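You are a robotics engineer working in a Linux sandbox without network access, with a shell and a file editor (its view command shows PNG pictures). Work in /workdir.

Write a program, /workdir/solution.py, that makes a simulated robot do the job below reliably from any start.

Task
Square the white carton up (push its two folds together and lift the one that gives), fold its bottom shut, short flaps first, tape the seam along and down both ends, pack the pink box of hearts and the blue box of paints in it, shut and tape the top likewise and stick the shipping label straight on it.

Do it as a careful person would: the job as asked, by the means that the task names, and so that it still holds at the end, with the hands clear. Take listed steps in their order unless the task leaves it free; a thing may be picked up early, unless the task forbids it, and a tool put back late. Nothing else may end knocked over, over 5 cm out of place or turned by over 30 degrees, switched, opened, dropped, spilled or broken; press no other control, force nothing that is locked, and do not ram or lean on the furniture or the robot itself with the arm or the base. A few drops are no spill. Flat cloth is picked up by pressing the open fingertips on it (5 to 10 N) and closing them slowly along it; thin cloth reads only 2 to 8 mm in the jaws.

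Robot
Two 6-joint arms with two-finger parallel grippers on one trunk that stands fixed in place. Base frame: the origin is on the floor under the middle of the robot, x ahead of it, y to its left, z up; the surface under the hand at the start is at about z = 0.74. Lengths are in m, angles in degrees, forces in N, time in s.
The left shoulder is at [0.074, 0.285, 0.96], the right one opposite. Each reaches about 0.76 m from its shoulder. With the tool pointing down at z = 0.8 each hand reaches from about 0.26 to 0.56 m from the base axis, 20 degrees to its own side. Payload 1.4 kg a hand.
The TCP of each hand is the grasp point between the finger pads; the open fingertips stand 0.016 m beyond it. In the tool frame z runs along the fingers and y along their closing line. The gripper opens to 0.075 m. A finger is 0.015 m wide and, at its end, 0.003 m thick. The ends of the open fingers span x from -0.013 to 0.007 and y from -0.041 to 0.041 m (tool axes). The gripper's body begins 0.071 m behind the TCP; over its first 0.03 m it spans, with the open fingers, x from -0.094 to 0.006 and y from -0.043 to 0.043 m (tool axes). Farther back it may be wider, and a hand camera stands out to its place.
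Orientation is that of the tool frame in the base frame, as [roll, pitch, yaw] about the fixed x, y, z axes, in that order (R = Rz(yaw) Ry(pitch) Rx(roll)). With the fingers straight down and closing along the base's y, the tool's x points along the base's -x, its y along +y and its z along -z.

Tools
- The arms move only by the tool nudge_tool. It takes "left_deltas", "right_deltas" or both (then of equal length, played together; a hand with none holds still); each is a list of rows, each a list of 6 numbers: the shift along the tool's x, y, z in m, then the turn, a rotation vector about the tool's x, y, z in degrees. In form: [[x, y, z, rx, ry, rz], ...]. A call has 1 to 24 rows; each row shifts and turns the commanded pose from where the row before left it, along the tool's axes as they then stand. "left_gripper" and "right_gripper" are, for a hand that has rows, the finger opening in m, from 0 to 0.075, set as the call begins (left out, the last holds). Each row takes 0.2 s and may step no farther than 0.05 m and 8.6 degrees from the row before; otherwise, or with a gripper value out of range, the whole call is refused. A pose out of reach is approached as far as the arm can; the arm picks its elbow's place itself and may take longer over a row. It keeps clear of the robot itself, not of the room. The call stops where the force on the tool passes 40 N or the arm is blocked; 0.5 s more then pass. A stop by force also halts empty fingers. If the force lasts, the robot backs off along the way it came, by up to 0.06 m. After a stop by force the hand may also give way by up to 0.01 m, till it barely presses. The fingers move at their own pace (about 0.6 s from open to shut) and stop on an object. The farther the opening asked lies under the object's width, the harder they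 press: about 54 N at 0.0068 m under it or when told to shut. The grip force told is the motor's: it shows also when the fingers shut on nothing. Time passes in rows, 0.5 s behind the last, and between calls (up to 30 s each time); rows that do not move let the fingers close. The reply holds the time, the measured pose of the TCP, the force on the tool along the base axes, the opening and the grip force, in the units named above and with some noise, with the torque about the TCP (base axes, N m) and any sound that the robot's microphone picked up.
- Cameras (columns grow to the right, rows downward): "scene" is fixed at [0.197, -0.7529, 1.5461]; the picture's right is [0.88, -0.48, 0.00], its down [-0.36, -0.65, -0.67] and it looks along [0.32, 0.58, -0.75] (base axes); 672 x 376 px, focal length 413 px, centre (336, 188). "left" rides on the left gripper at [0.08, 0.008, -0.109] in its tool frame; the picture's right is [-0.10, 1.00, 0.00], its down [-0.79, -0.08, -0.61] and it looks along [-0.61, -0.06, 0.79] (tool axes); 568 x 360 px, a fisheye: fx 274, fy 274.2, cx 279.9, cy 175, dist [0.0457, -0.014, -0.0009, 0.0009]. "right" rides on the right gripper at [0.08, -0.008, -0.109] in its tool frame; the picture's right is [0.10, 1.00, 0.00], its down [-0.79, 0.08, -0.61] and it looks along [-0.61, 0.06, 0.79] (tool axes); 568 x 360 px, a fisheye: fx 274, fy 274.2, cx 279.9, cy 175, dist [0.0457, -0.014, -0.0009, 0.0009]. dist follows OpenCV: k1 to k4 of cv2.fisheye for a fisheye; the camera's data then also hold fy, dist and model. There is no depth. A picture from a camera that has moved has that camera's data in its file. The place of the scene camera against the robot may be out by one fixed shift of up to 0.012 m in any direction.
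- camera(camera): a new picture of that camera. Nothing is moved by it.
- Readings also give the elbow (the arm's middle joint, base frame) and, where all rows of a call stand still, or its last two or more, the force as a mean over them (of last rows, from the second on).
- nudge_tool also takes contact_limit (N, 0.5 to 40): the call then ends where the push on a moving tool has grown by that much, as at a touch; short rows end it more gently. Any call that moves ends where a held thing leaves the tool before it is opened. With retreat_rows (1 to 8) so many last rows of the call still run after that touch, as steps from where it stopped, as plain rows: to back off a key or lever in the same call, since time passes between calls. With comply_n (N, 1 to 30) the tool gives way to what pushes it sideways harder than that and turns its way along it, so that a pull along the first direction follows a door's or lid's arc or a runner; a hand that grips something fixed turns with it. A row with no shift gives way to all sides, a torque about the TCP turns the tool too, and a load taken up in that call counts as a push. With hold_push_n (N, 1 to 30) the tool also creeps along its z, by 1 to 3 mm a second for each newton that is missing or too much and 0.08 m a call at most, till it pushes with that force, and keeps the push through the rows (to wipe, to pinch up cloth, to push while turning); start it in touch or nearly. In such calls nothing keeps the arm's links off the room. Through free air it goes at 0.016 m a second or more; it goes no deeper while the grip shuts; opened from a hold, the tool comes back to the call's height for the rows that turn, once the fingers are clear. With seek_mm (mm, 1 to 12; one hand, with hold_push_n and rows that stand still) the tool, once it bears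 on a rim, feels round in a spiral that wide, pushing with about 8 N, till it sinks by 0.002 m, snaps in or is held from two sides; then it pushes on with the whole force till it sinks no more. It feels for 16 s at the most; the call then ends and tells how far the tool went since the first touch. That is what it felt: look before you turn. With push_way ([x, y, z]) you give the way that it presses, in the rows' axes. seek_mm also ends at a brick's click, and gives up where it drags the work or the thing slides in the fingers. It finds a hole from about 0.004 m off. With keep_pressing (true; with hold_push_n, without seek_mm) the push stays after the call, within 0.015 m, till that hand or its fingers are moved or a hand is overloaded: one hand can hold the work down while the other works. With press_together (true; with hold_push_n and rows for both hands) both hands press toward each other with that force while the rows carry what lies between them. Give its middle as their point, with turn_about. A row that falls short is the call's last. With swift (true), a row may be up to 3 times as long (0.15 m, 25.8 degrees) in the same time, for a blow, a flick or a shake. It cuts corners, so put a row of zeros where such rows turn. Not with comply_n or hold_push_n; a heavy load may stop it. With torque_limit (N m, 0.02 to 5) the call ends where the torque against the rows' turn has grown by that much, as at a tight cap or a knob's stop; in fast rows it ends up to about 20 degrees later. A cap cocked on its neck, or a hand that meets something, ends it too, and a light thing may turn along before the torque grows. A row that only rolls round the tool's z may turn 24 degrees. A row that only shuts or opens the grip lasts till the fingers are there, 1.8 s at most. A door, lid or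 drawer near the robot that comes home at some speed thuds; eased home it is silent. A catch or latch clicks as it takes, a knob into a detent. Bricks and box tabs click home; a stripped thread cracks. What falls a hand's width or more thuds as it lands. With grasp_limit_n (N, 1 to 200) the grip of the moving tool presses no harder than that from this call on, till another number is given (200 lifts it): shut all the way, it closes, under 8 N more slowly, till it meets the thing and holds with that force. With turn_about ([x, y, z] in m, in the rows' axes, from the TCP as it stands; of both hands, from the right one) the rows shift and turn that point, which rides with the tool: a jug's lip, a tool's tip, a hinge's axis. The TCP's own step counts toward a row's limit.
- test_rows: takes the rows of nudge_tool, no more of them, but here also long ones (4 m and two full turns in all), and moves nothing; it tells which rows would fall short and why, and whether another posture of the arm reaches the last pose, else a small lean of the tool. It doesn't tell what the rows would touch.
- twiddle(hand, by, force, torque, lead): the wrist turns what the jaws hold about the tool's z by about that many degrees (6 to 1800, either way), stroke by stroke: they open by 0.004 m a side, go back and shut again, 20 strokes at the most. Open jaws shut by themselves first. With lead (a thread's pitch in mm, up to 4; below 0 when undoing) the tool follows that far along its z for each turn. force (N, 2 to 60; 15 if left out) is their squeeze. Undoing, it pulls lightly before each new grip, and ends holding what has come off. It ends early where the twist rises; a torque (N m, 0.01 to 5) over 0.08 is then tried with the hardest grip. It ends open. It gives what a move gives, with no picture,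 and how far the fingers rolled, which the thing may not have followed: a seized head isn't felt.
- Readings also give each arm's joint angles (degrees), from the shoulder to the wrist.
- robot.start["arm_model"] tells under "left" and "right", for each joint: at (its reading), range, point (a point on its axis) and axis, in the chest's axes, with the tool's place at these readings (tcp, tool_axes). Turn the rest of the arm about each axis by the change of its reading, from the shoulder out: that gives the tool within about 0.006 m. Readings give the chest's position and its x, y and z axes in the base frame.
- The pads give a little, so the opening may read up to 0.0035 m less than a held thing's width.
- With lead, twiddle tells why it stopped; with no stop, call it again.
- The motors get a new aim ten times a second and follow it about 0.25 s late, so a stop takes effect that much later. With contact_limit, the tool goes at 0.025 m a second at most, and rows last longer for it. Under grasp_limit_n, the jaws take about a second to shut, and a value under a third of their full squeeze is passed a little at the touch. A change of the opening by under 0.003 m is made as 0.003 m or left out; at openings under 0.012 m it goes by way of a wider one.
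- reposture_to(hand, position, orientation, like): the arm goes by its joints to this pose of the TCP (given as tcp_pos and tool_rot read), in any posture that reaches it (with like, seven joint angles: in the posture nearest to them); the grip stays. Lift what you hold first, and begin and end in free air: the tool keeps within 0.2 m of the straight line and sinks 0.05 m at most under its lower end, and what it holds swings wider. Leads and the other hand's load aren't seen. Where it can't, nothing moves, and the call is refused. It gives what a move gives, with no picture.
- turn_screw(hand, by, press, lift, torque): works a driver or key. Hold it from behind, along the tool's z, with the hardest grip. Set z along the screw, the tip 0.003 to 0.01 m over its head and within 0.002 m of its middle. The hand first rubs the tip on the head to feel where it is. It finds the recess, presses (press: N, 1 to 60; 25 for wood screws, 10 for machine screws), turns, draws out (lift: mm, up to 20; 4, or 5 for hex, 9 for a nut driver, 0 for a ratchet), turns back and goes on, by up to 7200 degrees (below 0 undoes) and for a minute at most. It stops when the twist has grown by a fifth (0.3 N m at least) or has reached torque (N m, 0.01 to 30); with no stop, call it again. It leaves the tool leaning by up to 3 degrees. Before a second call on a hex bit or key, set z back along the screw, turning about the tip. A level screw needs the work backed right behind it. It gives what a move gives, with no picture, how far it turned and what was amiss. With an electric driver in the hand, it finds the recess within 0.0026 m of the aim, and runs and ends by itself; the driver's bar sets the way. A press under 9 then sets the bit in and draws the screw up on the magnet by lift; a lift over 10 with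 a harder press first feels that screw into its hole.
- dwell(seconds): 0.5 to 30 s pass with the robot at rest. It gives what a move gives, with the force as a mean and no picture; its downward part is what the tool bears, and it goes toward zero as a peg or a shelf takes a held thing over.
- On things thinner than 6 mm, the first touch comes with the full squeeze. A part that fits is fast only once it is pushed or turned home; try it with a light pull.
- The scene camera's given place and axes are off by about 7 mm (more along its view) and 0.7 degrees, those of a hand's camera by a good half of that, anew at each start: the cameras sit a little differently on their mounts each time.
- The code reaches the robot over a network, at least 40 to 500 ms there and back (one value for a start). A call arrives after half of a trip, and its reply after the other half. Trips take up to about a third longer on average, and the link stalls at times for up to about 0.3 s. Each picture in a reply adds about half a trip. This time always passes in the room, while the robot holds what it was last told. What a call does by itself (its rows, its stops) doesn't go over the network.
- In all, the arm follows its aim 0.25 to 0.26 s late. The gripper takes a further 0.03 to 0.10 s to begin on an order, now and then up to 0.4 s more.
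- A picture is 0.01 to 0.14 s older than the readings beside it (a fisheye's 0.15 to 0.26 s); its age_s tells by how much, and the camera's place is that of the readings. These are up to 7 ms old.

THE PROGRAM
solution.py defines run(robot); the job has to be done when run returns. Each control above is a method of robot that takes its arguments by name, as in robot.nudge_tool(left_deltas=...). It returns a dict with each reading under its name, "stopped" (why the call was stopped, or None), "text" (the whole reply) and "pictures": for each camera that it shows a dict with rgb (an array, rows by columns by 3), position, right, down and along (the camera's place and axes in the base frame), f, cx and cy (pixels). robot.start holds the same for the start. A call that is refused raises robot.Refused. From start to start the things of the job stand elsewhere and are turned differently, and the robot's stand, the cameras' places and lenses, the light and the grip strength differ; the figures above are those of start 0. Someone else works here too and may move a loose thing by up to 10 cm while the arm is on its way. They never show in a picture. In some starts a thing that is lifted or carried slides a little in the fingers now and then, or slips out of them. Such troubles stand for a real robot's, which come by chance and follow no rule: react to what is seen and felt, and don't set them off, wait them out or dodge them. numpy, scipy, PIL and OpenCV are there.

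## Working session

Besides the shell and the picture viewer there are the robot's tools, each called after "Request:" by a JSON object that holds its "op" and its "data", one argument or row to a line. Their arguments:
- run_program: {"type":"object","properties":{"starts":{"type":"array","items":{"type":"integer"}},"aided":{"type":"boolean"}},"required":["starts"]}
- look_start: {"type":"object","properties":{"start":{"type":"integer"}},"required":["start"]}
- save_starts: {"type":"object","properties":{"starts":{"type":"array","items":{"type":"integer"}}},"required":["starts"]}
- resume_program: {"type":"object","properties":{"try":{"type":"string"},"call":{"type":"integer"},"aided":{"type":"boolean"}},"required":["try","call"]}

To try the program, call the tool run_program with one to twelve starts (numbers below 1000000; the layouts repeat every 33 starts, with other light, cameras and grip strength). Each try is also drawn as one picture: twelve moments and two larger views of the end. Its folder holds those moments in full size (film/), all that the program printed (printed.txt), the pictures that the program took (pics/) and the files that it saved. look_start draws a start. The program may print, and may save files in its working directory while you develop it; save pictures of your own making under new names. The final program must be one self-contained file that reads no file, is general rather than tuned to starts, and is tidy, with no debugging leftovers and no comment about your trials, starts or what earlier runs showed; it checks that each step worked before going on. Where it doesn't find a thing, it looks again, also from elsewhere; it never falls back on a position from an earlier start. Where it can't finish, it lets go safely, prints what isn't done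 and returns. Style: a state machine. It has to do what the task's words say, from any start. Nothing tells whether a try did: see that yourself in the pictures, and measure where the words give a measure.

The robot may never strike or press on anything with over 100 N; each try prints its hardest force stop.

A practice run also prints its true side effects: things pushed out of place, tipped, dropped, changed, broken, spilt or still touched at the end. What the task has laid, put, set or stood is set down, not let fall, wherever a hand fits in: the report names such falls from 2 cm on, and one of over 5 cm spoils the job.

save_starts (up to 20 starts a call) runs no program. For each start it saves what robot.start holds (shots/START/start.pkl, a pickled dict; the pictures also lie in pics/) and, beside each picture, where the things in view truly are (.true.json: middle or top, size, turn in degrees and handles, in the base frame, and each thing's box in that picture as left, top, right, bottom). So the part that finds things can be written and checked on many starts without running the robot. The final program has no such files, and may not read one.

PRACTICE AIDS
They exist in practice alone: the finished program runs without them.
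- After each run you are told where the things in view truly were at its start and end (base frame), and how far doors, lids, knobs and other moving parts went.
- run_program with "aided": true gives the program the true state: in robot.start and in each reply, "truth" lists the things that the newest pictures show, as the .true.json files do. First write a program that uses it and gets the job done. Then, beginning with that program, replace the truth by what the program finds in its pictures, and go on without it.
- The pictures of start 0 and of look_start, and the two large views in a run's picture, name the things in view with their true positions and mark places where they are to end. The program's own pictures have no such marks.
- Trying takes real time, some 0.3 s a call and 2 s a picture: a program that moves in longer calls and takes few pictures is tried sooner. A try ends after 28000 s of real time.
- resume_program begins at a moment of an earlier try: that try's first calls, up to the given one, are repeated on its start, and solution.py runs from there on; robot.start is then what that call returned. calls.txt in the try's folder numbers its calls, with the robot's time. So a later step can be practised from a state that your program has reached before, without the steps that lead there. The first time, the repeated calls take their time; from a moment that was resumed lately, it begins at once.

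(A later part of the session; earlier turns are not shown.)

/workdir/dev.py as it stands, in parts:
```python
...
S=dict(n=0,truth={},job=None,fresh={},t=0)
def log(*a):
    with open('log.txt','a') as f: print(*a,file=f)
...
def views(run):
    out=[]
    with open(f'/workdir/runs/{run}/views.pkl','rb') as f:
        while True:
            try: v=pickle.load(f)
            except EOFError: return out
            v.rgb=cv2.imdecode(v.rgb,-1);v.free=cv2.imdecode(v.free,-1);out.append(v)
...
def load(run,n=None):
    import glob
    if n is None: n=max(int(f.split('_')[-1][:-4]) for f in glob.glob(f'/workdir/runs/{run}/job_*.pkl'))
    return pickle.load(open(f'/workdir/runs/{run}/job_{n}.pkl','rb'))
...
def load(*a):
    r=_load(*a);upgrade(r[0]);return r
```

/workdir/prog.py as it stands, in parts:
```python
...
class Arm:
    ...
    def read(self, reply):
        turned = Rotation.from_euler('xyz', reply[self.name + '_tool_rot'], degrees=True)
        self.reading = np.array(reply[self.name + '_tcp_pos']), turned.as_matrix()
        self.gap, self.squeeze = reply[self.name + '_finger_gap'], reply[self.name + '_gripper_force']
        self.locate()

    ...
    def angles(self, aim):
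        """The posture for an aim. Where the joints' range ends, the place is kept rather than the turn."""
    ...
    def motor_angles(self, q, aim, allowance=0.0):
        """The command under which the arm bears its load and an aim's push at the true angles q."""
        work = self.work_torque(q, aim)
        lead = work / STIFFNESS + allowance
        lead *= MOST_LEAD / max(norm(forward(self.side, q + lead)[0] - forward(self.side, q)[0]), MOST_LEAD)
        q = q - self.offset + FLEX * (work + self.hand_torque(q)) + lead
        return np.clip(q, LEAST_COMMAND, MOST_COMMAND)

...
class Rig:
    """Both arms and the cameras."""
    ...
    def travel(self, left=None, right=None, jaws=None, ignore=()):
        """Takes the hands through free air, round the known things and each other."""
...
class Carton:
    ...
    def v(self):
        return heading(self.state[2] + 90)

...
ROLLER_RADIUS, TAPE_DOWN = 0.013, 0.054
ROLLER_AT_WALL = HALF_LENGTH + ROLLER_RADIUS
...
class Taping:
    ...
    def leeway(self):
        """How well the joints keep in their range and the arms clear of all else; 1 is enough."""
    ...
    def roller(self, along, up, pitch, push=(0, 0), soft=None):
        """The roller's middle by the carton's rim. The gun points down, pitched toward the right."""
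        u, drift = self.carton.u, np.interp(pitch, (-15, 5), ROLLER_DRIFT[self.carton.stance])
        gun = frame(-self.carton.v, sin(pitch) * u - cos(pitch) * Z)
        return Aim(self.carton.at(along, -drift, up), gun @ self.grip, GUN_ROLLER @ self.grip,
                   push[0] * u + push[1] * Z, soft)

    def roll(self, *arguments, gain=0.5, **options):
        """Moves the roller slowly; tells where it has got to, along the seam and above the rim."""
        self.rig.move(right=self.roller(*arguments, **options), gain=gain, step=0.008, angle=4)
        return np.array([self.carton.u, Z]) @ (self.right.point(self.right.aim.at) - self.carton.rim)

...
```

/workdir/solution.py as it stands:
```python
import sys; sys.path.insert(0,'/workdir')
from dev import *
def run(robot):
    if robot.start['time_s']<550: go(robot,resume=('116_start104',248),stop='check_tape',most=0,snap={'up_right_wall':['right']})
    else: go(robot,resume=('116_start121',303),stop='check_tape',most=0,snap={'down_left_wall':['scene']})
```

Request:
{"op": "resume_program", "data": {
  "try": "116_start104",
  "call": 248,
  "aided": true
}}

```text
start 104: the program ran to its end; ended at 592 s after 49 calls; force stops 0; side effects: ro carton front bottom is still touched; ro gun is still touched; picture: runs/117_start104/film.png
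truly, at the start (base frame, m): white carton middle [0.321, -0.072, 0.742], turned -63.0 degrees; pink box of hearts middle [0.363, 0.114, 0.76], turned 124.0 degrees; white carton inside top [0.281, -0.093, 0.813], turned -63.0 degrees; blue box of paints middle [0.402, 0.269, 0.757], turned -107.0 degrees; shipping label middle [0.514, 0.173, 0.815], turned -85.0 degrees; white carton left wall middle [0.307, -0.046, 0.748], turned to 2.0 degrees (shut 90.0, open 0.0); white carton left bottom flap middle [0.234, -0.084, 0.748], turned to 0.0 degrees (shut 90.0, open 0.0); white carton front bottom flap middle [0.244, -0.112, 0.742], turned to 0.0 degrees (shut 90.0, open 0.0); white carton left top flap middle [0.38, -0.008, 0.748], turned to 0.0 degrees (shut 90.0, open 0.0); white carton front top flap middle [0.397, -0.033, 0.742], turned to 0.0 degrees (shut 90.0, open 0.0); white carton back wall middle [0.385, -0.197, 0.751], turned to 178.0 degrees (shut 90.0, open 0.0); white carton back bottom flap middle [0.309, -0.236, 0.751], turned to 0.0 degrees (shut 90.0, open 0.0); white carton back top flap middle [0.462, -0.157, 0.751], turned to 0.0 degrees (shut 90.0, open 0.0); white carton right wall middle [0.399, -0.223, 0.744], turned to 2.0 degrees (shut 90.0, open 0.0); white carton right bottom flap middle [0.326, -0.261, 0.744], turned to -0.0 degrees (shut 90.0, open 0.0); label feeder middle [0.547, 0.175, 0.777], turned -85.0 degrees
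truly, at the end (base frame, m): white carton middle [0.386, -0.054, 0.861], turned -82.0 degrees; pink box of hearts middle [0.392, 0.343, 0.76], turned 37.0 degrees; white carton inside top [0.457, -0.044, 0.906], turned -82.0 degrees; blue box of paints middle [0.28, 0.337, 0.757], turned -144.0 degrees; shipping label middle [0.514, 0.173, 0.815], turned -85.0 degrees; white carton front bottom flap middle [0.422, -0.049, 0.912], turned to 90.3 degrees (shut 90.0, open 0.0); white carton left bottom flap middle [0.448, 0.021, 0.908], turned to 90.0 degrees (shut 90.0, open 0.0); white carton back bottom flap middle [0.493, -0.04, 0.912], turned to 90.3 degrees (shut 90.0, open 0.0); white carton right bottom flap middle [0.467, -0.11, 0.908], turned to 90.0 degrees (shut 90.0, open 0.0); red tape gun middle [0.432, 0.171, 0.983], turned -88.0 degrees; white carton left wall middle [0.444, 0.056, 0.861], turned to 89.7 degrees (shut 90.0, open 0.0); white carton right wall middle [0.472, -0.145, 0.861], turned to 89.7 degrees (shut 90.0, open 0.0); white carton back wall middle [0.529, -0.035, 0.861], turned to 90.3 degrees (shut 90.0, open 0.0); white carton front top flap middle [0.388, -0.054, 0.775], turned to 1.9 degrees (shut 90.0, open 0.0); white carton left top flap middle [0.444, 0.056, 0.779], turned to 1.0 degrees (shut 90.0, open 0.0); white carton right top flap middle [0.471, -0.146, 0.779], turned to 0.0 degrees (shut 90.0, open 0.0)
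truly, parts that move: white carton left wall turns from 90 (shut) to 0 (open) degrees: 2 at the start, 2 to 135 on the way, 89.7 at the end; white carton left bottom flap turns from 90 (shut) to 0 (open) degrees: 0 at the start, 0 to 123.3 on the way, 90 at the end; white carton front bottom flap turns from 90 (shut) to 0 (open) degrees: 0 at the start, 0 to 90.3 on the way, 90.3 at the end; white carton left top flap turns from 90 (shut) to 0 (open) degrees: 0 at the start, 0 to 9.3 on the way, 1 at the end; white carton front top flap turns from 90 (shut) to 0 (open) degrees: 0 at the start, -0.6 to 2 on the way, 1.9 at the end; white carton back wall turns from 90 (shut) to 0 (open) degrees: 178 at the start, 45 to 178 on the way, 90.3 at the end; white carton back bottom flap turns from 90 (shut) to 0 (open) degrees: 0 at the start, -0.2 to 90.4 on the way, 90.3 at the end; white carton back top flap turns from 90 (shut) to 0 (open) degrees: 0 at the start, -5.1 to 2.1 on the way, -0.3 at the end
```

Request:
{"op": "resume_program", "data": {
  "try": "116_start121",
  "call": 303,
  "aided": true
}}

```text
start 121: the program ran to its end; ended at 726 s after 47 calls; force stops 0; side effects: ro carton front bottom is still touched; ro gun is still touched; picture: runs/118_start121/film.png
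truly, at the start (base frame, m): white carton middle [0.319, -0.073, 0.742], turned -73.0 degrees; pink box of hearts middle [0.316, 0.127, 0.76], turned 25.0 degrees; white carton inside top [0.276, -0.086, 0.813], turned -73.0 degrees; blue box of paints middle [0.473, 0.169, 0.757], turned -120.0 degrees; shipping label middle [0.603, 0.083, 0.815], turned -78.0 degrees; white carton back wall middle [0.36, -0.207, 0.751], turned to 178.0 degrees (shut 90.0, open 0.0); white carton right wall middle [0.369, -0.236, 0.744], turned to 2.0 degrees (shut 90.0, open 0.0); white carton back top flap middle [0.443, -0.181, 0.751], turned to 0.0 degrees (shut 90.0, open 0.0); white carton back bottom flap middle [0.278, -0.232, 0.751], turned to 0.0 degrees (shut 90.0, open 0.0); white carton right bottom flap middle [0.29, -0.26, 0.744], turned to -0.0 degrees (shut 90.0, open 0.0); white carton left wall middle [0.31, -0.044, 0.748], turned to 2.0 degrees (shut 90.0, open 0.0); white carton front top flap middle [0.401, -0.048, 0.742], turned to 0.0 degrees (shut 90.0, open 0.0); white carton front bottom flap middle [0.236, -0.098, 0.742], turned to 0.0 degrees (shut 90.0, open 0.0); white carton left top flap middle [0.389, -0.02, 0.748], turned to 0.0 degrees (shut 90.0, open 0.0); white carton left bottom flap middle [0.231, -0.069, 0.748], turned to 0.0 degrees (shut 90.0, open 0.0); red tape gun middle [0.418, -0.549, 0.769], turned 28.0 degrees
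truly, at the end (base frame, m): white carton middle [0.381, -0.059, 0.861], turned -88.0 degrees; pink box of hearts middle [0.383, 0.342, 0.76], turned 36.0 degrees; white carton inside top [0.453, -0.057, 0.906], turned -88.0 degrees; blue box of paints middle [0.279, 0.346, 0.757], turned -145.0 degrees; shipping label middle [0.603, 0.083, 0.815], turned -78.0 degrees; white carton front bottom flap middle [0.417, -0.058, 0.912], turned to 89.7 degrees (shut 90.0, open 0.0); red tape gun middle [0.45, 0.194, 0.969], turned -90.0 degrees; white carton left bottom flap middle [0.45, 0.008, 0.908], turned to 89.7 degrees (shut 90.0, open 0.0); white carton right bottom flap middle [0.455, -0.124, 0.908], turned to 89.6 degrees (shut 90.0, open 0.0); white carton back bottom flap middle [0.489, -0.058, 0.913], turned to 89.3 degrees (shut 90.0, open 0.0); white carton left wall middle [0.45, 0.043, 0.861], turned to 89.1 degrees (shut 90.0, open 0.0); white carton right wall middle [0.456, -0.16, 0.861], turned to 89.1 degrees (shut 90.0, open 0.0); white carton back wall middle [0.525, -0.057, 0.861], turned to 90.9 degrees (shut 90.0, open 0.0); white carton front top flap middle [0.381, -0.059, 0.775], turned to -0.5 degrees (shut 90.0, open 0.0); white carton left top flap middle [0.45, 0.043, 0.779], turned to 0.9 degrees (shut 90.0, open 0.0); white carton right top flap middle [0.455, -0.16, 0.779], turned to -0.0 degrees (shut 90.0, open 0.0)
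truly, parts that move: white carton back wall turns from 90 (shut) to 0 (open) degrees: 178 at the start, 45 to 178 on the way, 90.9 at the end; white carton right wall turns from 90 (shut) to 0 (open) degrees: 2 at the start, 2 to 135 on the way, 89.1 at the end; white carton back top flap turns from 90 (shut) to 0 (open) degrees: 0 at the start, -2.8 to 5.4 on the way, 0.9 at the end; white carton back bottom flap turns from 90 (shut) to 0 (open) degrees: 0 at the start, -3.5 to 90.3 on the way, 89.3 at the end; white carton right bottom flap turns from 90 (shut) to 0 (open) degrees: -0 at the start, -0.4 to 126 on the way, 89.6 at the end; white carton left wall turns from 90 (shut) to 0 (open) degrees: 2 at the start, 2 to 135 on the way, 89.1 at the end; white carton front top flap turns from 90 (shut) to 0 (open) degrees: 0 at the start, -0.6 to 5.5 on the way, -0.5 at the end; white carton front bottom flap turns from 90 (shut) to 0 (open) degrees: 0 at the start, -4.5 to 90.3 on the way, 89.7 at the end
```

```bash
cd /workdir && cat pv.py; W=200 ./lg 248 300 117_start104 | sed 's/BW=.*t90//' | cut -c1-130 | head -14;  W=200 ./lg 0 999 118_start121 | sed 's/BW=.*t90//' | cut -c1-150 | tail -14; python3 - <<'E'
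import sys; sys.path.insert(0,'/workdir')
from dev import *
V=views('117_start104'); print([v.n for v in V])
sel=[V[0],V[3],V[7],V[-1]]
im=np.vstack([np.hstack([v.rgb for v in sel[:2]]),np.hstack([v.rgb for v in sel[2:]])])
cv2.imwrite('v/a.png',im[...,::-1])
V=views('118_start121'); print([v.n for v in V])
sel=V[-8:-2] if len(V)>8 else V
im=np.vstack([np.hstack([cv2.resize(v.rgb[20:260,250:570],None,fx=1.5,fy=1.5) for v in sel[k:k+3]]) for k in (0,3)])
cv2.imwrite('v/b.png',im[...,::-1])
E
```

```text
import sys; sys.path.insert(0,'/workdir')
from ov import *
run=sys.argv[1];N=list(map(int,sys.argv[2:]))
V=[v for v in views(run) if v.n in N]
tile([overlay(v,[],0.8 if v.camera!='scene' else 0.72) for v in V],3,'/workdir/v/a.png')
for v in V:
    t=v.truth.get('red tape gun');print(v.n,v.camera,v.position,t and (t['centre'],t['yaw'],t['tilt']))
== #248 0s tape
#250 up_right_wall:2614 r e[3 2 5] 1d F[-1 -1 1] R6 g22 L47/7 H[50 -16 6][-44 2 12] 
#251 roll:2608 r e[1 0 -1] 0d F[-1 -1 1] R2 g22 H[49 -15 7][-45 3 13] 
#253 roll:2608 r e[5 1 9] 1d F[-3 -1 2] R6 g22 L42/5 H[50 -14 6][-44 2 12] 
#255 roll:2608 r e[-1 -1 -2] 0d F[0 0 0] R6 g22 L54/4 H[50 -15 6][-43 2 12] 
#257 roll:2608 r e[-4 -4 -6] 1d F[3 7 -3] R12 g22 L69/6 H[50 -15 5][-43 2 13] 
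#259 roll:2608 r e[-2 -3 -3] 0d F[0 6 -1] R9 g22 L68/7 H[50 -15 5][-44 3 13]  >> ['heard: rip']
#261 roll:2608 r e[-1 -3 -3] 0d F[0 5 0] R8 g22 L69/7 H[50 -15 6][-43 2 12]  >> ['heard: rip']
#263 roll:2608 r e[-1 0 1] 1d F[1 2 -1] R7 g22 L59/5 H[50 -15 6][-44 3 12] 
#265 roll:2608 r e[5 2 11] 2d F[-1 0 0] R7 g22 L61/5 H[49 -14 6][-44 3 12] 
#266 roll:2608 r e[10 17 23] 5d F[-5 -3 1] R2 g22 H[85 -10 -6][-8 5 8]  >> ['heard: rip']
#268 roll:2608 r e[12 13 29] 5d F[-1 -2 -11] R9 g22 L92/11 H[88 -11 -8][-4 4 8] 
#270 roll:2608 r e[8 2 31] 2d F[-4 -1 -9] R6 g22 L89/13 H[88 -13 -8][-5 1 7]  >> ['heard: rip']
#272 along_seam:2629 l e[-1 1 -5] 1d F[0 0 0] R3 g44 
#326 roll:2608 r e[7 7 10] 3d F[-1 0 -7] R7 g22 H[51 -13 2][-42 2 14] 
#328 down_left_wall:2636 l e[-4 0 -3] 1d F[0 0 2] R2 g0 
#329 down_left_wall:2637 l e[-3 1 0] 1d F[0 0 0] R2 g0 
#331 down_left_wall:2638 l e[-3 3 2] 1d F[1 -2 -7] R12 g0 L42/3 G38/41/29/33 
#333 down_left_wall:2639 l e[0 0 2] 0d F[0 2 -13] R12 g0 L79/9 G37/41/25/29 
#335 roll:2608 r e[3 0 2] 2d F[-1 0 -4] R8 g22 H[51 -13 1][-42 2 14] G39/38/27/27 
#337 roll:2608 r e[3 1 1] 2d F[-1 0 -4] R8 g22 H[51 -14 1][-43 2 14] G40/37/28/26 
#339 roll:2608 r e[3 1 2] 2d F[-1 0 -4] R9 g22 H[52 -13 2][-41 2 14] G40/35/29/25 
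#341 roll:2608 r e[3 2 3] 2d F[-1 0 -4] R9 g22 H[52 -14 1][-42 3 13] G37/33/26/22 
#343 roll:2608 r e[4 2 3] 2d F[-1 0 -5] R10 g22 H[53 -13 1][-41 2 13] G35/30/25/20 
#345 roll:2608 r e[3 2 -2] 1d F[-1 0 -4] R8 g22 H[55 -14 -1][-38 3 11] G36/28/25/18 
#347 roll:2608 r e[4 4 -5] 1d F[-1 0 -5] R11 g22 H[62 6 -5][-30 26 6] G37/27/26/16  >> ['heard: rip']
#349 roll:2608 r e[3 -6 -16] 5d F[1 0 -2] R23 g22 H[59 -11 -5][-34 4 6] G39/26/34/15  >> ['right hand out of reach,approached as far as the arm can: 
!! SETBACK Setback a hand fell short of its way [('tape',2950),('lay',2669),('down_left_wall',2642),('roll',2608),('move',560),('after_stop',587)]
[252, 254, 256, 258, 260, 262, 264, 267, 269, 271]
[330, 332, 334, 336, 338, 340, 342, 344, 346, 348, 350]
```

View /workdir/v/a.png

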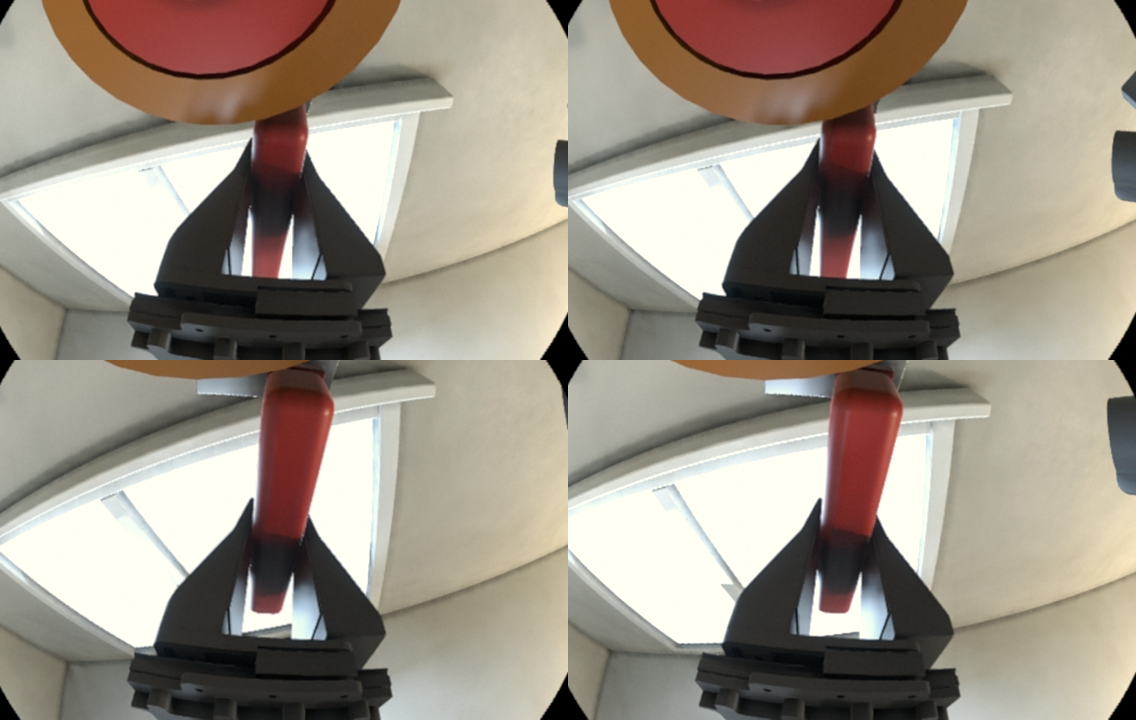

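View /workdir/v/b.png

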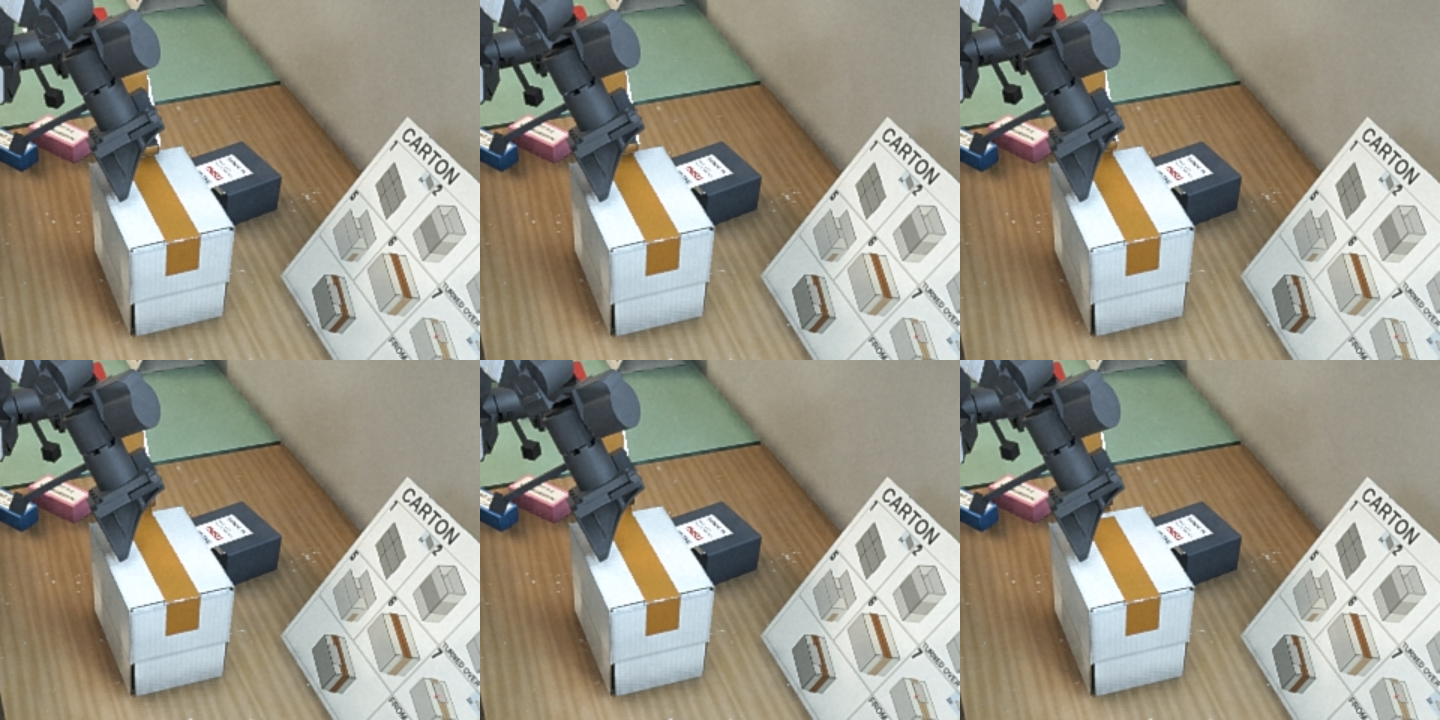

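```bash
cd /workdir && grep "^#349" runs/118_start121/log.txt | cut -c150-500; sed -n 60,200p src/a_geometry.py; grep -n "GUN_" src/e_things.py | head -12; grep -n "def gun_grasp" -A8 src/*.py
```

```text
-88 t90 >> ['right hand out of reach, approached as far as the arm can: row 1 (row 1: the arm is stretched; short by 0.005 m and 1.0 degrees)']


def heading(angle):
    return vec(cos(angle), sin(angle), 0)


def azimuth(v):
    return np.degrees(np.arctan2(v[1], v[0]))


def at_height(p, z):
    return vec(p[0], p[1], z)


def turn(axis, angle=1.0):
    """The rotation by the rotation vector axis * angle."""
    return Rotation.from_rotvec(axis * angle, degrees=True).as_matrix()


def turn_between(a, b):
    """The rotation vector from orientation a to b, in a's axes."""
    return Rotation.from_matrix(a.T @ b).as_rotvec(degrees=True)


def frame(z, x):
    z = unit(z)
    x = unit(x - z * (x @ z))
    return np.column_stack([x, np.cross(z, x), z])


def tool(bearing, tilt, roll=0.0):
    """A hand whose fingers point down, raised by tilt toward bearing and rolled about themselves."""
    return turn(Z, bearing) @ turn(Y, 180 - tilt) @ turn(Z, roll)


@dataclass
class Block:
    """An upright box: its middle, its size and the bearing of its first side."""
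    middle: np.ndarray
    size: np.ndarray
    bearing: float = 0.0

    def distance(self, points):
        local = np.abs((points - self.middle) @ turn(Z, self.bearing)) - self.size / 2
        return norm(np.maximum(local, 0)) + np.minimum(local.max(-1), 0)

def bounding(points, bearing):
    local = points.reshape(-1, 3) @ turn(Z, bearing)
    return Block(turn(Z, bearing) @ (local.min(0) + local.max(0)) / 2, np.ptp(local, axis=0), bearing)


def cheapest(plans, failure):
    """The plan with the least cost, which is its first item, without that cost."""
    best = min(plans, key=lambda plan: plan[0], default=[np.inf])
    if not np.isfinite(best[0]):
        raise OutOfReach(failure)
    return best[1:]


def refine(cost, start, low, high, random):
    """The values between two bounds that cost least, sought by ever narrower random trials, and their cost."""
    best, spread = start, (high - low) / 6
    for _ in range(14):
        trials = np.vstack([best, np.clip(best + spread * random.normal(size=(40, len(start))), low, high)])
        costs = [cost(trial) for trial in trials]
        elite = trials[np.argsort(costs)[:7]]
        best, spread = elite[0], 0.65 * spread + 0.35 * elite.std(0)
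    return best, min(costs)


def beads(start, end, radius, count):
    """A row of spheres (x, y, z, radius)."""
    return np.c_[np.linspace(start, end, count), np.full(count, radius)]


def placed(spheres, p, R):
    """Spheres given in the frame (p, R), in the base frame; p and R may be stacks."""
    middles = spheres[..., :3] @ np.swapaxes(R, -1, -2) + p[..., None, :]
    return np.concatenate([middles, np.broadcast_to(spheres[..., 3:], middles[..., :1].shape)], -1)


# ---------------------------------------------------------------- kinematics

SIDES = {'left': 1, 'right': -1}
LOWER = vec(-148, -88, 2, -88, 2, -118)
UPPER = vec(173, 118, 175, 88, 178, 118)
UPPER_ARM, FOREARM, ELBOW_STEP, WRIST_LINK = 0.264, 0.245, 0.06, 0.074
WRIST_TO_TCP = vec(0.044, 0, 0.1663)
TIP = vec(-0.003, 0, 0.016)
OPEN = 0.075
ROBOT_BODY = [Block(vec(-0.05, 0, 0.45), vec(0.4, 0.9, 0.8)), Block(vec(-0.045, 0, 1.3), vec(0.14, 0.14, 1)),
              *(Block(vec(0.06, 0.3 * side, 0.8), vec(0.19, 0.2, 0.3)) for side in SIDES.values())]


def shoulder(side):
    return vec(0.06, 0.3 * side, 0.96)


def linkage(side, q):
    """Joint points, joint axes, TCP and tool orientation for joint angles q (or a stack of them)."""
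    q1, q2, q3, q4, q5, q6 = np.moveaxis(np.asarray(q, float)[..., None], -2, 0)
    out = cos(q1) * X - side * sin(q1) * Y
    across, up = np.cross(Z, out), np.broadcast_to(Z, out.shape)

    def pitched(angle):
        return cos(angle) * out - sin(angle) * up, sin(angle) * out + cos(angle) * up

    fore, fore_up = pitched(q2 + q3 - 90)
    link, link_up = pitched(q2 + q3 + q4 - 90)
    yaw, roll = side * (q5 - 90), -side * q6
    z, y = cos(yaw) * link + sin(yaw) * across, cos(yaw) * across - sin(yaw) * link
    R = np.stack([sin(roll) * y - cos(roll) * link_up, cos(roll) * y + sin(roll) * link_up, z], -1)
    base = shoulder(side) + 0.02 * out
    elbow = base + UPPER_ARM * pitched(q2)[1]
    knuckle = elbow + FOREARM * fore + ELBOW_STEP * fore_up
    wrist = knuckle + WRIST_LINK * link
    points = np.stack([base - 0.02 * out, base, elbow, knuckle, wrist, wrist], -2)
    axes = np.stack([-side * up, across, across, across, side * link_up, -side * z], -2)
    return points, axes, wrist + R @ WRIST_TO_TCP, R


def forward(side, q):
    return linkage(side, q)[2:]


def inverse(side, p, R):
    """Joint angles for a TCP pose, and how many degrees they are inside their range (below 0: outside)."""
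    wrist = p - R @ WRIST_TO_TCP - shoulder(side)
    bearing = azimuth(wrist)
    out, across = heading(bearing), heading(bearing + 90)
    x, y, z = R.T
    pitch = wrap(np.degrees(np.arctan2(-z[2], z @ out)) - 90) + 90
    yaw = np.degrees(np.arcsin(np.clip(z @ across, -1, 1)))
    roll = np.degrees(np.arctan2(x @ across, y @ across))
    ahead, above = wrist @ out - 0.02 - WRIST_LINK * cos(pitch), wrist[2] + WRIST_LINK * sin(pitch)
    span, fore = np.hypot(ahead, above), np.hypot(FOREARM, ELBOW_STEP)
    bend = np.arccos(np.clip((span ** 2 - UPPER_ARM ** 2 - fore ** 2) / (2 * UPPER_ARM * fore), -1, 1))
    q2 = np.degrees(np.arctan2(ahead, above) - np.arctan2(fore * np.sin(bend), UPPER_ARM + fore * np.cos(bend)))
    q3 = np.degrees(bend + np.arctan2(ELBOW_STEP, FOREARM))
    q = vec(-side * bearing, q2, q3, pitch - q2 - q3 + 90, 90 + side * yaw, -side * roll)
    return q, min((q - LOWER).min(), (UPPER - q).min(), 500 * (UPPER_ARM + fore - span))
15:GUN_HEIGHT = TABLE + 0.029
16:GUN_ROLLER, GUN_ROLL = vec(0.192, -0.029, 0), vec(0.088, 0.0275, 0)
17:GUN_HANDLE = box_faces((-0.1, -0.0105, -0.015), (0.027, 0.0105, 0.015))
18:GUN_PLATE = np.insert([[(0.012, -0.015), (0.116, -0.025), (0.116, 0.041), (0.012, 0.041)],
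20:GUN_FACES = np.vstack([GUN_HANDLE, disc_faces(GUN_ROLL + 0.025 * Z, 0.037)])
21:GUN_UNDERSIDE = np.vstack([GUN_HANDLE, disc_faces(GUN_ROLL - 0.025 * Z, 0.037), GUN_PLATE])
22:GUN_HULL = np.vstack([*GUN_HANDLE[:2], *(disc_faces(middle + z * Z, radius)[:, 1] for z in (-0.029, 0.027)
23:                                        for middle, radius in ((GUN_ROLL, 0.051), (GUN_ROLLER, 0.014)))])
24:GUN_RESTS = vec((0, 0), (-3, 180), (-21, -90), (47, -90), (-6, 90))  # pitch and roll: on either side, or on an edge
100:    return posed(GUN_FACES + GUN_HEIGHT * Z, place)
105:        radius = np.hypot(along - GUN_ROLL[0], across - GUN_ROLL[1])
108:    layers = [('red', GUN_HEIGHT + 0.026, core),
src/h_carrying.py:223:def gun_grasp(place, tilt, backward=False):
src/h_carrying.py-224-    return Aim(at_height(place, GUN_HEIGHT), tool(place[2] + 180 * backward, tilt), ZERO)
src/h_carrying.py-225-
src/h_carrying.py-226-
src/h_carrying.py-227-def carried(aim, p, R):
src/h_carrying.py-228-    """An aim in a thing's own frame, when the thing has this pose."""
src/h_carrying.py-229-    return replace(aim, p=p + R @ aim.p, R=R @ aim.R)
src/h_carrying.py-230-
src/h_carrying.py-231-
```

```bash
cd /workdir && cat > t66.py <<'E'
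import sys; sys.path.insert(0,'/workdir')
from dev import *
import glob,re
for d in sorted(glob.glob('runs/116_*'))+sorted(glob.glob('runs/111_*')):
    L=open(d+'/log.txt').read().split('\n')
    for i,l in enumerate(L):
        m=re.match(r'== #(\d+) \S+ tape$',l)
        if not m: continue
        j=load(d[5:],int(m.group(1)))[0];t=j.taping;a=j.rig.right
        k=i+1;n=0
        while k<len(L) and not L[k].startswith('=='): n+='down_left_wall/roll' in L[k];k+=1
        if not n: continue
        aims=[t.roller(-0.124,0.012,t.pitch,(-1,-5)),t.roller(-0.136,0.012,t.pitch,(-1,-5)),t.roller(-0.125,-0.016,t.pitch),t.roller(0.008-ROLLER_AT_WALL,-TAPE_DOWN,t.pitch,(5,-1.5))]
        print(d[5:],t.carton.stance[:3],t.carton.state[:3].round(3),'sl %.0f p %.0f'%(t.slant,t.pitch),'n',n,'J3',[int(a.motor_angles(a.angles(x),x)[2]) for x in aims],'lee %.1f'%t.leeway())
E
python3 t66.py; grep -n "def closing_place" -A22 src/i_opening.py
```

```text
116_start100 bot [  0.443  -0.064 -88.183] sl 8 p 82 n 8 J3 [40, 27, 39, 51] lee 0.2
116_start100 upr [  0.448  -0.073 -85.06 ] sl -3 p 76 n 7 J3 [40, 27, 38, 48] lee 0.3
116_start101 bot [  0.446  -0.064 -88.843] sl 8 p 80 n 9 J3 [40, 26, 39, 51] lee -0.5
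116_start101 upr [  0.454  -0.074 -85.158] sl -3 p 76 n 8 J3 [41, 28, 38, 48] lee 0.3
116_start102 bot [  0.444  -0.062 -88.289] sl 8 p 80 n 9 J3 [40, 26, 39, 51] lee -0.4
116_start102 upr [  0.448  -0.073 -84.556] sl -3 p 76 n 8 J3 [42, 30, 40, 49] lee -0.2
116_start103 bot [  0.442  -0.061 -87.621] sl 8 p 81 n 9 J3 [39, 24, 38, 50] lee -0.3
116_start103 upr [  0.453  -0.08  -88.764] sl -1 p 76 n 10 J3 [29, 18, 25, 39] lee -0.4
116_start104 bot [  0.453  -0.047 -84.486] sl 7 p 78 n 8 J3 [40, 27, 40, 52] lee 0.5
116_start104 bot [  0.454  -0.044 -82.147] sl 6 p 80 n 8 J3 [45, 34, 44, 54] lee 1.0
116_start105 bot [  0.402  -0.076 -91.418] sl 3 p 77 n 9 J3 [34, 18, 34, 49] lee -1.8
116_start105 upr [  0.402  -0.093 -90.44 ] sl -7 p 76 n 9 J3 [27, 18, 23, 40] lee -1.8
116_start106 bot [  0.444  -0.064 -87.143] sl 9 p 81 n 9 J3 [45, 34, 44, 54] lee -1.2
116_start106 upr [  0.448  -0.074 -87.226] sl -1 p 76 n 9 J3 [34, 18, 30, 43] lee 0.3
116_start119 bot [  0.438  -0.065 -88.324] sl 7 p 85 n 10 J3 [40, 26, 39, 50] lee 0.1
116_start119 upr [  0.44   -0.079 -86.475] sl -4 p 77 n 9 J3 [39, 24, 36, 47] lee -1.3
116_start120 bot [  0.443  -0.066 -89.391] sl 10 p 82 n 9 J3 [38, 21, 37, 49] lee -0.5
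116_start120 upr [  0.445  -0.072 -86.131] sl -0 p 76 n 9 J3 [39, 23, 35, 45] lee -0.1
116_start121 bot [  0.442  -0.066 -90.236] sl 7 p 82 n 7 J3 [36, 18, 36, 48] lee 1.1
116_start127 bot [  0.442  -0.058 -86.064] sl 8 p 81 n 8 J3 [42, 30, 41, 52] lee 0.7
116_start127 upr [  0.447  -0.074 -83.32 ] sl -2 p 78 n 9 J3 [44, 33, 41, 49] lee 0.4
116_start99 bot [  0.39   -0.082 -94.069] sl 2 p 82 n 9 J3 [26, 18, 25, 43] lee -0.4
116_start99 upr [  0.4    -0.095 -89.758] sl -7 p 78 n 8 J3 [37, 18, 35, 47] lee -0.6
111_start84 bot [  0.442  -0.064 -87.862] sl 9 p 84 n 9 J3 [43, 31, 42, 52] lee -1.0
111_start84 upr [  0.441  -0.073 -84.456] sl -5 p 76 n 8 J3 [39, 25, 37, 47] lee -0.5
111_start86 bot [  0.432  -0.058 -84.074] sl 10 p 80 n 8 J3 [59, 53, 59, 67] lee 0.2
111_start86 upr [  0.452  -0.073 -88.771] sl 1 p 76 n 8 J3 [32, 18, 28, 41] lee -0.1
111_start86 upr [  0.451  -0.069 -88.118] sl 1 p 76 n 7 J3 [31, 18, 27, 40] lee -0.4
111_start87 bot [  0.448  -0.058 -83.265] sl 10 p 85 n 8 J3 [53, 46, 52, 60] lee 0.4
111_start87 upr [  0.45   -0.07  -89.881] sl 4 p 76 n 8 J3 [25, 18, 18, 35] lee -0.9
111_start91 bot [  0.447  -0.063 -88.815] sl 12 p 84 n 9 J3 [43, 31, 42, 52] lee -0.7
111_start91 upr [  0.448  -0.078 -87.47 ] sl 2 p 78 n 9 J3 [42, 29, 38, 47] lee -0.6
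111_start92 bot [  0.441  -0.062 -82.755] sl 9 p 79 n 8 J3 [60, 54, 60, 67] lee 0.6
111_start92 upr [  0.449  -0.068 -87.163] sl 2 p 76 n 8 J3 [35, 18, 31, 42] lee -0.2
111_start93 bot [  0.437  -0.074 -83.292] sl 10 p 80 n 8 J3 [68, 62, 67, 74] lee 0.8
111_start93 upr [  0.438  -0.077 -88.818] sl -1 p 76 n 8 J3 [34, 18, 30, 43] lee 0.5
111_start94 bot [  0.438  -0.059 -84.418] sl 10 p 85 n 9 J3 [51, 43, 50, 58] lee 0.7
111_start94 upr [  0.448  -0.073 -89.359] sl 3 p 76 n 8 J3 [29, 18, 23, 38] lee -0.1
111_start94 upr [  0.449  -0.079 -87.616] sl 2 p 78 n 8 J3 [38, 21, 33, 43] lee -0.1
111_start95 bot [  0.447  -0.058 -83.715] sl 9 p 79 n 9 J3 [55, 48, 55, 63] lee 0.7
111_start95 upr [  0.445  -0.074 -85.79 ] sl 0 p 78 n 9 J3 [42, 30, 39, 48] lee 0.0
111_start96 bot [  0.438  -0.066 -89.349] sl 11 p 84 n 10 J3 [41, 28, 39, 50] lee -0.6
111_start96 upr [  0.45   -0.077 -87.248] sl 1 p 76 n 9 J3 [39, 25, 36, 46] lee -0.4
111_start97 bot [  0.461  -0.046 -82.281] sl 9 p 78 n 9 J3 [49, 40, 48, 58] lee -0.4
111_start97 upr [  0.449  -0.074 -88.217] sl 2 p 76 n 8 J3 [36, 18, 32, 43] lee -1.0
111_start98 bot [  0.45   -0.054 -82.939] sl 9 p 80 n 8 J3 [52, 45, 52, 61] lee 0.4
111_start98 upr [  0.451  -0.075 -87.221] sl 1 p 76 n 8 J3 [38, 23, 35, 45] lee -0.5
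34:    def closing_place(self, stance):
35-        """Where both arms can fold and tape; nearer the robot, that is farther to the right."""
36-        x = self.scene.depth_of_work(vec(0.22, 0.16), -0.08, max(0.445, self.scene.front + 0.085))
37-        return vec(x, 0.35 * (x - 0.45) - (0.078 if stance == 'upright' else 0.06), 90 * (x - 0.45) - 86.5)
38-
39-    def turning_place(self):
40-        return vec(self.scene.depth_of_work(vec(0.22, 0.26), 0, max(0.43, self.scene.front + 0.11)), 0, -90)
41-
42-    def packing_place(self):
43-        return vec(max(0.38, self.scene.front + 0.065), 0.02, -90)
44-
45-    def presses(self, arm, points):
46-        """Fingertips on the sheet at these points, as upright as the arm's reach allows, or None."""
47-        for lean in (5, 11, 17, 22):
48-            aims = [Aim(point, arm.leaning(point, lean)) for point in points]
49-            postures = np.array([arm.solve(aim)[0] for aim in aims])
50-            room = self.rig.room(arm.spheres(postures, 0), self.rig.obstacles).min()
51-            if arm.margin(*aims, aims[0].by(0.03 * Z)) > 8 and room > 0.027 and \
52-                    min(point[0] for point in points) > self.scene.front + 0.02:
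53-                return aims
54-        return None
55-
56-    def stroke(self, start, end):
```

```bash
cd /workdir && grep "arm was blocked" runs/116_start101/log.txt runs/106_start66/log.txt runs/106_start75/log.txt runs/103_start50/log.txt runs/103_start56/log.txt runs/103_start58/log.txt | sed 's/BW=.*t90//; s/runs.//; s/log.txt//' | cut -c1-210; head -c 600 runs/116_start121/calls.txt; ls runs/116_start121 | grep -v job_ | head
```

```text
116_start101/:#261 464s seize/go:1785 r e[-4 -3 -10] 2d F[1 0 2] R4 g22 L70/5 H[-32 21 42][30 3 -28]  |376 -65 861 y-87 t90 >> ['stopped in row 5 (right hand): the arm was blocked; the commanded pose is now the
116_start101/:#560 1095s put_down/put:1830 r e[17 4 1] 3d F[-4 -1 2] R6 g22 H[54 -18 1][-39 0 -4]  >> ['stopped in row 24 (right hand): the arm was blocked; the commanded pose is now the measured one']
106_start66/:#579 1269s down_left_wall/roll:2492 r e[6 7 -8] 3d F[1 -1 -3] R3 g22 H[59 -26 4][-33 -6 -9]  >> ['the right forearm leant on something, up to 42 N', 'heard: snap, rip', 'hardest press of base, trun
106_start75/:#557 1213s lay/down_left_wall:2523 l e[2 -4 5] 2d F[1 -2 -3] R4 g0 L82/10 G32/32/26/26  >> ['stopped in row 7 (left hand): the arm was blocked (hand on something outside); the commanded pose is now
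103_start50/:#309 588s rake/go:1714 r e[12 -1 18] 5d F[3 0 -4] R1 g0 L96/11  >> ['stopped in row 11 (right hand): the arm was blocked (hand on something outside); the commanded pose is now the measured one']
103_start50/:#310 591s rake/go:1714 l e[-2 1 -1] 0d F[3 1 -5] R0 g75 r e[12 -1 19] 4d F[-2 0 3] R3 g0 L100/11  >> ['stopped in row 6 (right hand): the arm was blocked (hand on something outside); the commanded 
103_start50/:!! SETBACK Setback stopped in row 6 (right hand): the arm was blocked (hand on something outside); the commanded pose is now the measured one [('fetch_gun', 2805), ('carry_out', 2016), ('rake', 200
103_start56/:#281 502s up_right_wall/roll:2468 r e[1 -2 -2] 1d F[-1 1 -4] R1 g22 L74/10 H[49 -16 -12][-42 2 8]  >> ['heard: rip', 'stopped in row 8 (right hand): the arm was blocked; the commanded pose is now t
103_start58/:#286 538s up_right_wall/roll:2468 r e[3 -3 0] 1d F[-1 1 -3] R0 g22 L78/9 H[52 -19 -8][-40 -2 2]  >> ['heard: rip', 'stopped in row 8 (right hand): the arm was blocked; the commanded pose is now the
103_start58/:#287 542s up_right_wall/roll:2468 l e[1 -2 8] 0d F[0 0 2] R5 g44 L80/7 r e[1 -4 1] 1d F[8 4 -10] R1 g22 L67/9 H[53 -18 -8][-40 -2 2]  >> ['stopped in row 12 (right hand): the arm was blocked; the c
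103_start58/:!! SETBACK Setback stopped in row 12 (right hand): the arm was blocked; the commanded pose is now the measured one [('tape', 2809), ('lay', 2527), ('up_right_wall', 2484), ('roll', 2468), ('move', 
103_start58/:#342 654s up_right_wall/roll:2468 r e[3 -2 0] 1d F[-1 1 -3] R1 g22 L77/9 H[52 -18 -13][-40 -1 5]  >> ['heard: rip', 'stopped in row 8 (right hand): the arm was blocked; the commanded pose is now th
103_start58/:#343 658s up_right_wall/roll:2468 l e[1 -2 8] 1d F[0 0 1] R4 g44 L80/8 r e[0 -3 0] 1d F[6 4 -9] R2 g22 L68/10 H[52 -19 -13][-40 -1 6]  >> ['stopped in row 12 (right hand): the arm was blocked; the 
103_start58/:!! SETBACK Setback stopped in row 12 (right hand): the arm was blocked; the commanded pose is now the measured one [('tape', 2809), ('lay', 2527), ('up_right_wall', 2484), ('roll', 2468), ('move', 
103_start58/:#438 851s up_right_wall/roll:2468 r e[5 -1 5] 2d F[0 1 -4] R1 g22 L82/10 H[58 -18 -14][-34 -1 6]  >> ['heard: rip', 'stopped in row 8 (right hand): the arm was blocked; the commanded pose is now th
103_start58/:#439 855s up_right_wall/roll:2468 l e[1 4 8] 1d F[0 1 1] R5 g44 L74/6 r e[4 -1 6] 1d F[5 3 -7] R1 g22 L64/10 H[57 -19 -15][-34 -1 6]  >> ['stopped in row 11 (right hand): the arm was blocked; the c
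103_start58/:!! SETBACK Setback stopped in row 11 (right hand): the arm was blocked; the commanded pose is now the measured one [('tape', 2809), ('lay', 2527), ('up_right_wall', 2484), ('roll', 2468), ('move', 
103_start58/:#506 994s up_right_wall/roll:2468 r e[2 -5 -2] 1d F[0 1 -4] R1 g22 L75/9 H[48 -18 -16][-43 -1 3]  >> ['heard: rip', 'stopped in row 8 (right hand): the arm was blocked; the commanded pose is now th
1 2.7 s nudge_tool
2 3.0 s camera
3 3.4 s camera
4 3.9 s camera
5 8.0 s nudge_tool
6 8.3 s camera
7 8.8 s camera
8 12.9 s nudge_tool
9 13.2 s camera
10 13.6 s camera
11 18.0 s nudge_tool
12 18.3 s camera
13 18.7 s camera
14 22.5 s nudge_tool
15 22.8 s camera
16 23.2 s camera
17 23.7 s camera
18 26.6 s nudge_tool
19 26.9 s camera
20 27.4 s camera
21 30.6 s nudge_tool
22 30.8 s camera
23 31.2 s camera
24 36.0 s nudge_tool
25 36.3 s camera
26 36.8 s camera
27 39.1 s nudge_tool
28 39.4 s camera
29 39.9 s camera
30 40.3 s camera
31 57.0 s nudge_tool
32 62.7 s nudge_tool
33 63.0 s camera
34 63.4 s ccalls.txt
film
film.png
log.txt
pics
printed.txt
solution.py
views.pkl
```

```bash
cd /workdir && cat > x62.py <<'F'
from dev import *
def trial(job):
    t,rig,a=job.taping,job.rig,job.right
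    wall=ROLLER_AT_WALL
    rig.travel(right=t.roller(wall+0.055,-0.04,-15))
    send0=Rig.send
    for opt in ({},{'contact_limit':39},{'torque_limit':5},{'comply_n':30},{}):
        log('OPTION',opt)
        def send(r,poses,jaws,**k): return send0(r,poses,jaws,**k,**({} if r.lapsed else opt))
        for up in (-0.03,-0.01,-0.03):
            # regain by plain rows so that the option applies
            if rig.lapsed:
                for n,arm in rig.arms.items(): arm.command=rig.lapsed[n]
                rig.lapsed={}
            Rig.send=send
            try: t.roll(wall+0.055,up,-15,gain=0)
            except Exception as e: log('EXC',e)
            log('   force',np.round(S['reply']['right_contact_force'],1),'lag',((a.command[0]-a.reading[0])*1e3).round())
F
M=x62 ./rs 116_start121 303 "stop='tape',then=trial"; cat solution.py
```

```text
import sys; sys.path.insert(0,'/workdir')
from x62 import *
def run(robot): go(robot,resume=('116_start121',303),stop='tape',then=trial)
```

Request:
{"op": "resume_program", "data": {
  "try": "116_start121",
  "call": 303,
  "aided": true
}}

```text
start 121: the program ran to its end; ended at 670 s after 17 calls; force stops 0; side effects: ro carton back bottom is still touched; ro carton front bottom is still touched; ro gun is still touched; ro gun does not stay where it was left; picture: runs/119_start121/film.png
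truly, at the start (base frame, m): white carton middle [0.319, -0.073, 0.742], turned -73.0 degrees; pink box of hearts middle [0.316, 0.127, 0.76], turned 25.0 degrees; white carton inside top [0.276, -0.086, 0.813], turned -73.0 degrees; blue box of paints middle [0.473, 0.169, 0.757], turned -120.0 degrees; shipping label middle [0.603, 0.083, 0.815], turned -78.0 degrees; white carton back wall middle [0.36, -0.207, 0.751], turned to 178.0 degrees (shut 90.0, open 0.0); white carton right wall middle [0.369, -0.236, 0.744], turned to 2.0 degrees (shut 90.0, open 0.0); white carton back top flap middle [0.443, -0.181, 0.751], turned to 0.0 degrees (shut 90.0, open 0.0); white carton back bottom flap middle [0.278, -0.232, 0.751], turned to 0.0 degrees (shut 90.0, open 0.0); white carton right bottom flap middle [0.29, -0.26, 0.744], turned to -0.0 degrees (shut 90.0, open 0.0); white carton left wall middle [0.31, -0.044, 0.748], turned to 2.0 degrees (shut 90.0, open 0.0); white carton front top flap middle [0.401, -0.048, 0.742], turned to 0.0 degrees (shut 90.0, open 0.0); white carton front bottom flap middle [0.236, -0.098, 0.742], turned to 0.0 degrees (shut 90.0, open 0.0); white carton left top flap middle [0.389, -0.02, 0.748], turned to 0.0 degrees (shut 90.0, open 0.0); white carton left bottom flap middle [0.231, -0.069, 0.748], turned to 0.0 degrees (shut 90.0, open 0.0); red tape gun middle [0.418, -0.549, 0.769], turned 28.0 degrees
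truly, at the end (base frame, m): white carton middle [0.379, -0.066, 0.861], turned -89.0 degrees; pink box of hearts middle [0.383, 0.342, 0.76], turned 36.0 degrees; white carton inside top [0.451, -0.065, 0.906], turned -89.0 degrees; blue box of paints middle [0.279, 0.346, 0.757], turned -145.0 degrees; shipping label middle [0.603, 0.083, 0.815], turned -78.0 degrees; white carton back bottom flap middle [0.492, -0.067, 0.931], turned to 57.2 degrees (shut 90.0, open 0.0); white carton front bottom flap middle [0.413, -0.066, 0.923], turned to 71.8 degrees (shut 90.0, open 0.0); white carton left bottom flap middle [0.449, 0.0, 0.909], turned to 88.7 degrees (shut 90.0, open 0.0); red tape gun middle [0.453, -0.316, 1.008], turned 88.0 degrees; white carton back wall middle [0.522, -0.066, 0.861], turned to 91.0 degrees (shut 90.0, open 0.0); white carton left wall middle [0.449, 0.035, 0.861], turned to 89.0 degrees (shut 90.0, open 0.0); white carton right wall middle [0.452, -0.168, 0.861], turned to 89.0 degrees (shut 90.0, open 0.0); white carton left top flap middle [0.449, 0.035, 0.779], turned to 1.0 degrees (shut 90.0, open 0.0); white carton front top flap middle [0.379, -0.066, 0.775], turned to 0.9 degrees (shut 90.0, open 0.0); white carton right top flap middle [0.452, -0.168, 0.779], turned to -0.0 degrees (shut 90.0, open 0.0); label feeder middle [0.635, 0.089, 0.777], turned -78.0 degrees
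truly, parts that move: white carton back wall turns from 90 (shut) to 0 (open) degrees: 178 at the start, 91 to 178 on the way, 91 at the end; white carton right wall turns from 90 (shut) to 0 (open) degrees: 2 at the start, 2 to 89 on the way, 89 at the end; white carton back top flap turns from 90 (shut) to 0 (open) degrees: 0 at the start, 0 to 0 on the way, 0 at the end; white carton back bottom flap turns from 90 (shut) to 0 (open) degrees: 0 at the start, 0 to 90.3 on the way, 57.2 at the end; white carton right bottom flap turns from 90 (shut) to 0 (open) degrees: -0 at the start, -0 to 90 on the way, 88.1 at the end; white carton left wall turns from 90 (shut) to 0 (open) degrees: 2 at the start, 2 to 89 on the way, 89 at the end; white carton front top flap turns from 90 (shut) to 0 (open) degrees: 0 at the start, 0 to 1.3 on the way, 0.9 at the end; white carton front bottom flap turns from 90 (shut) to 0 (open) degrees: 0 at the start, 0 to 90.3 on the way, 71.8 at the end
```

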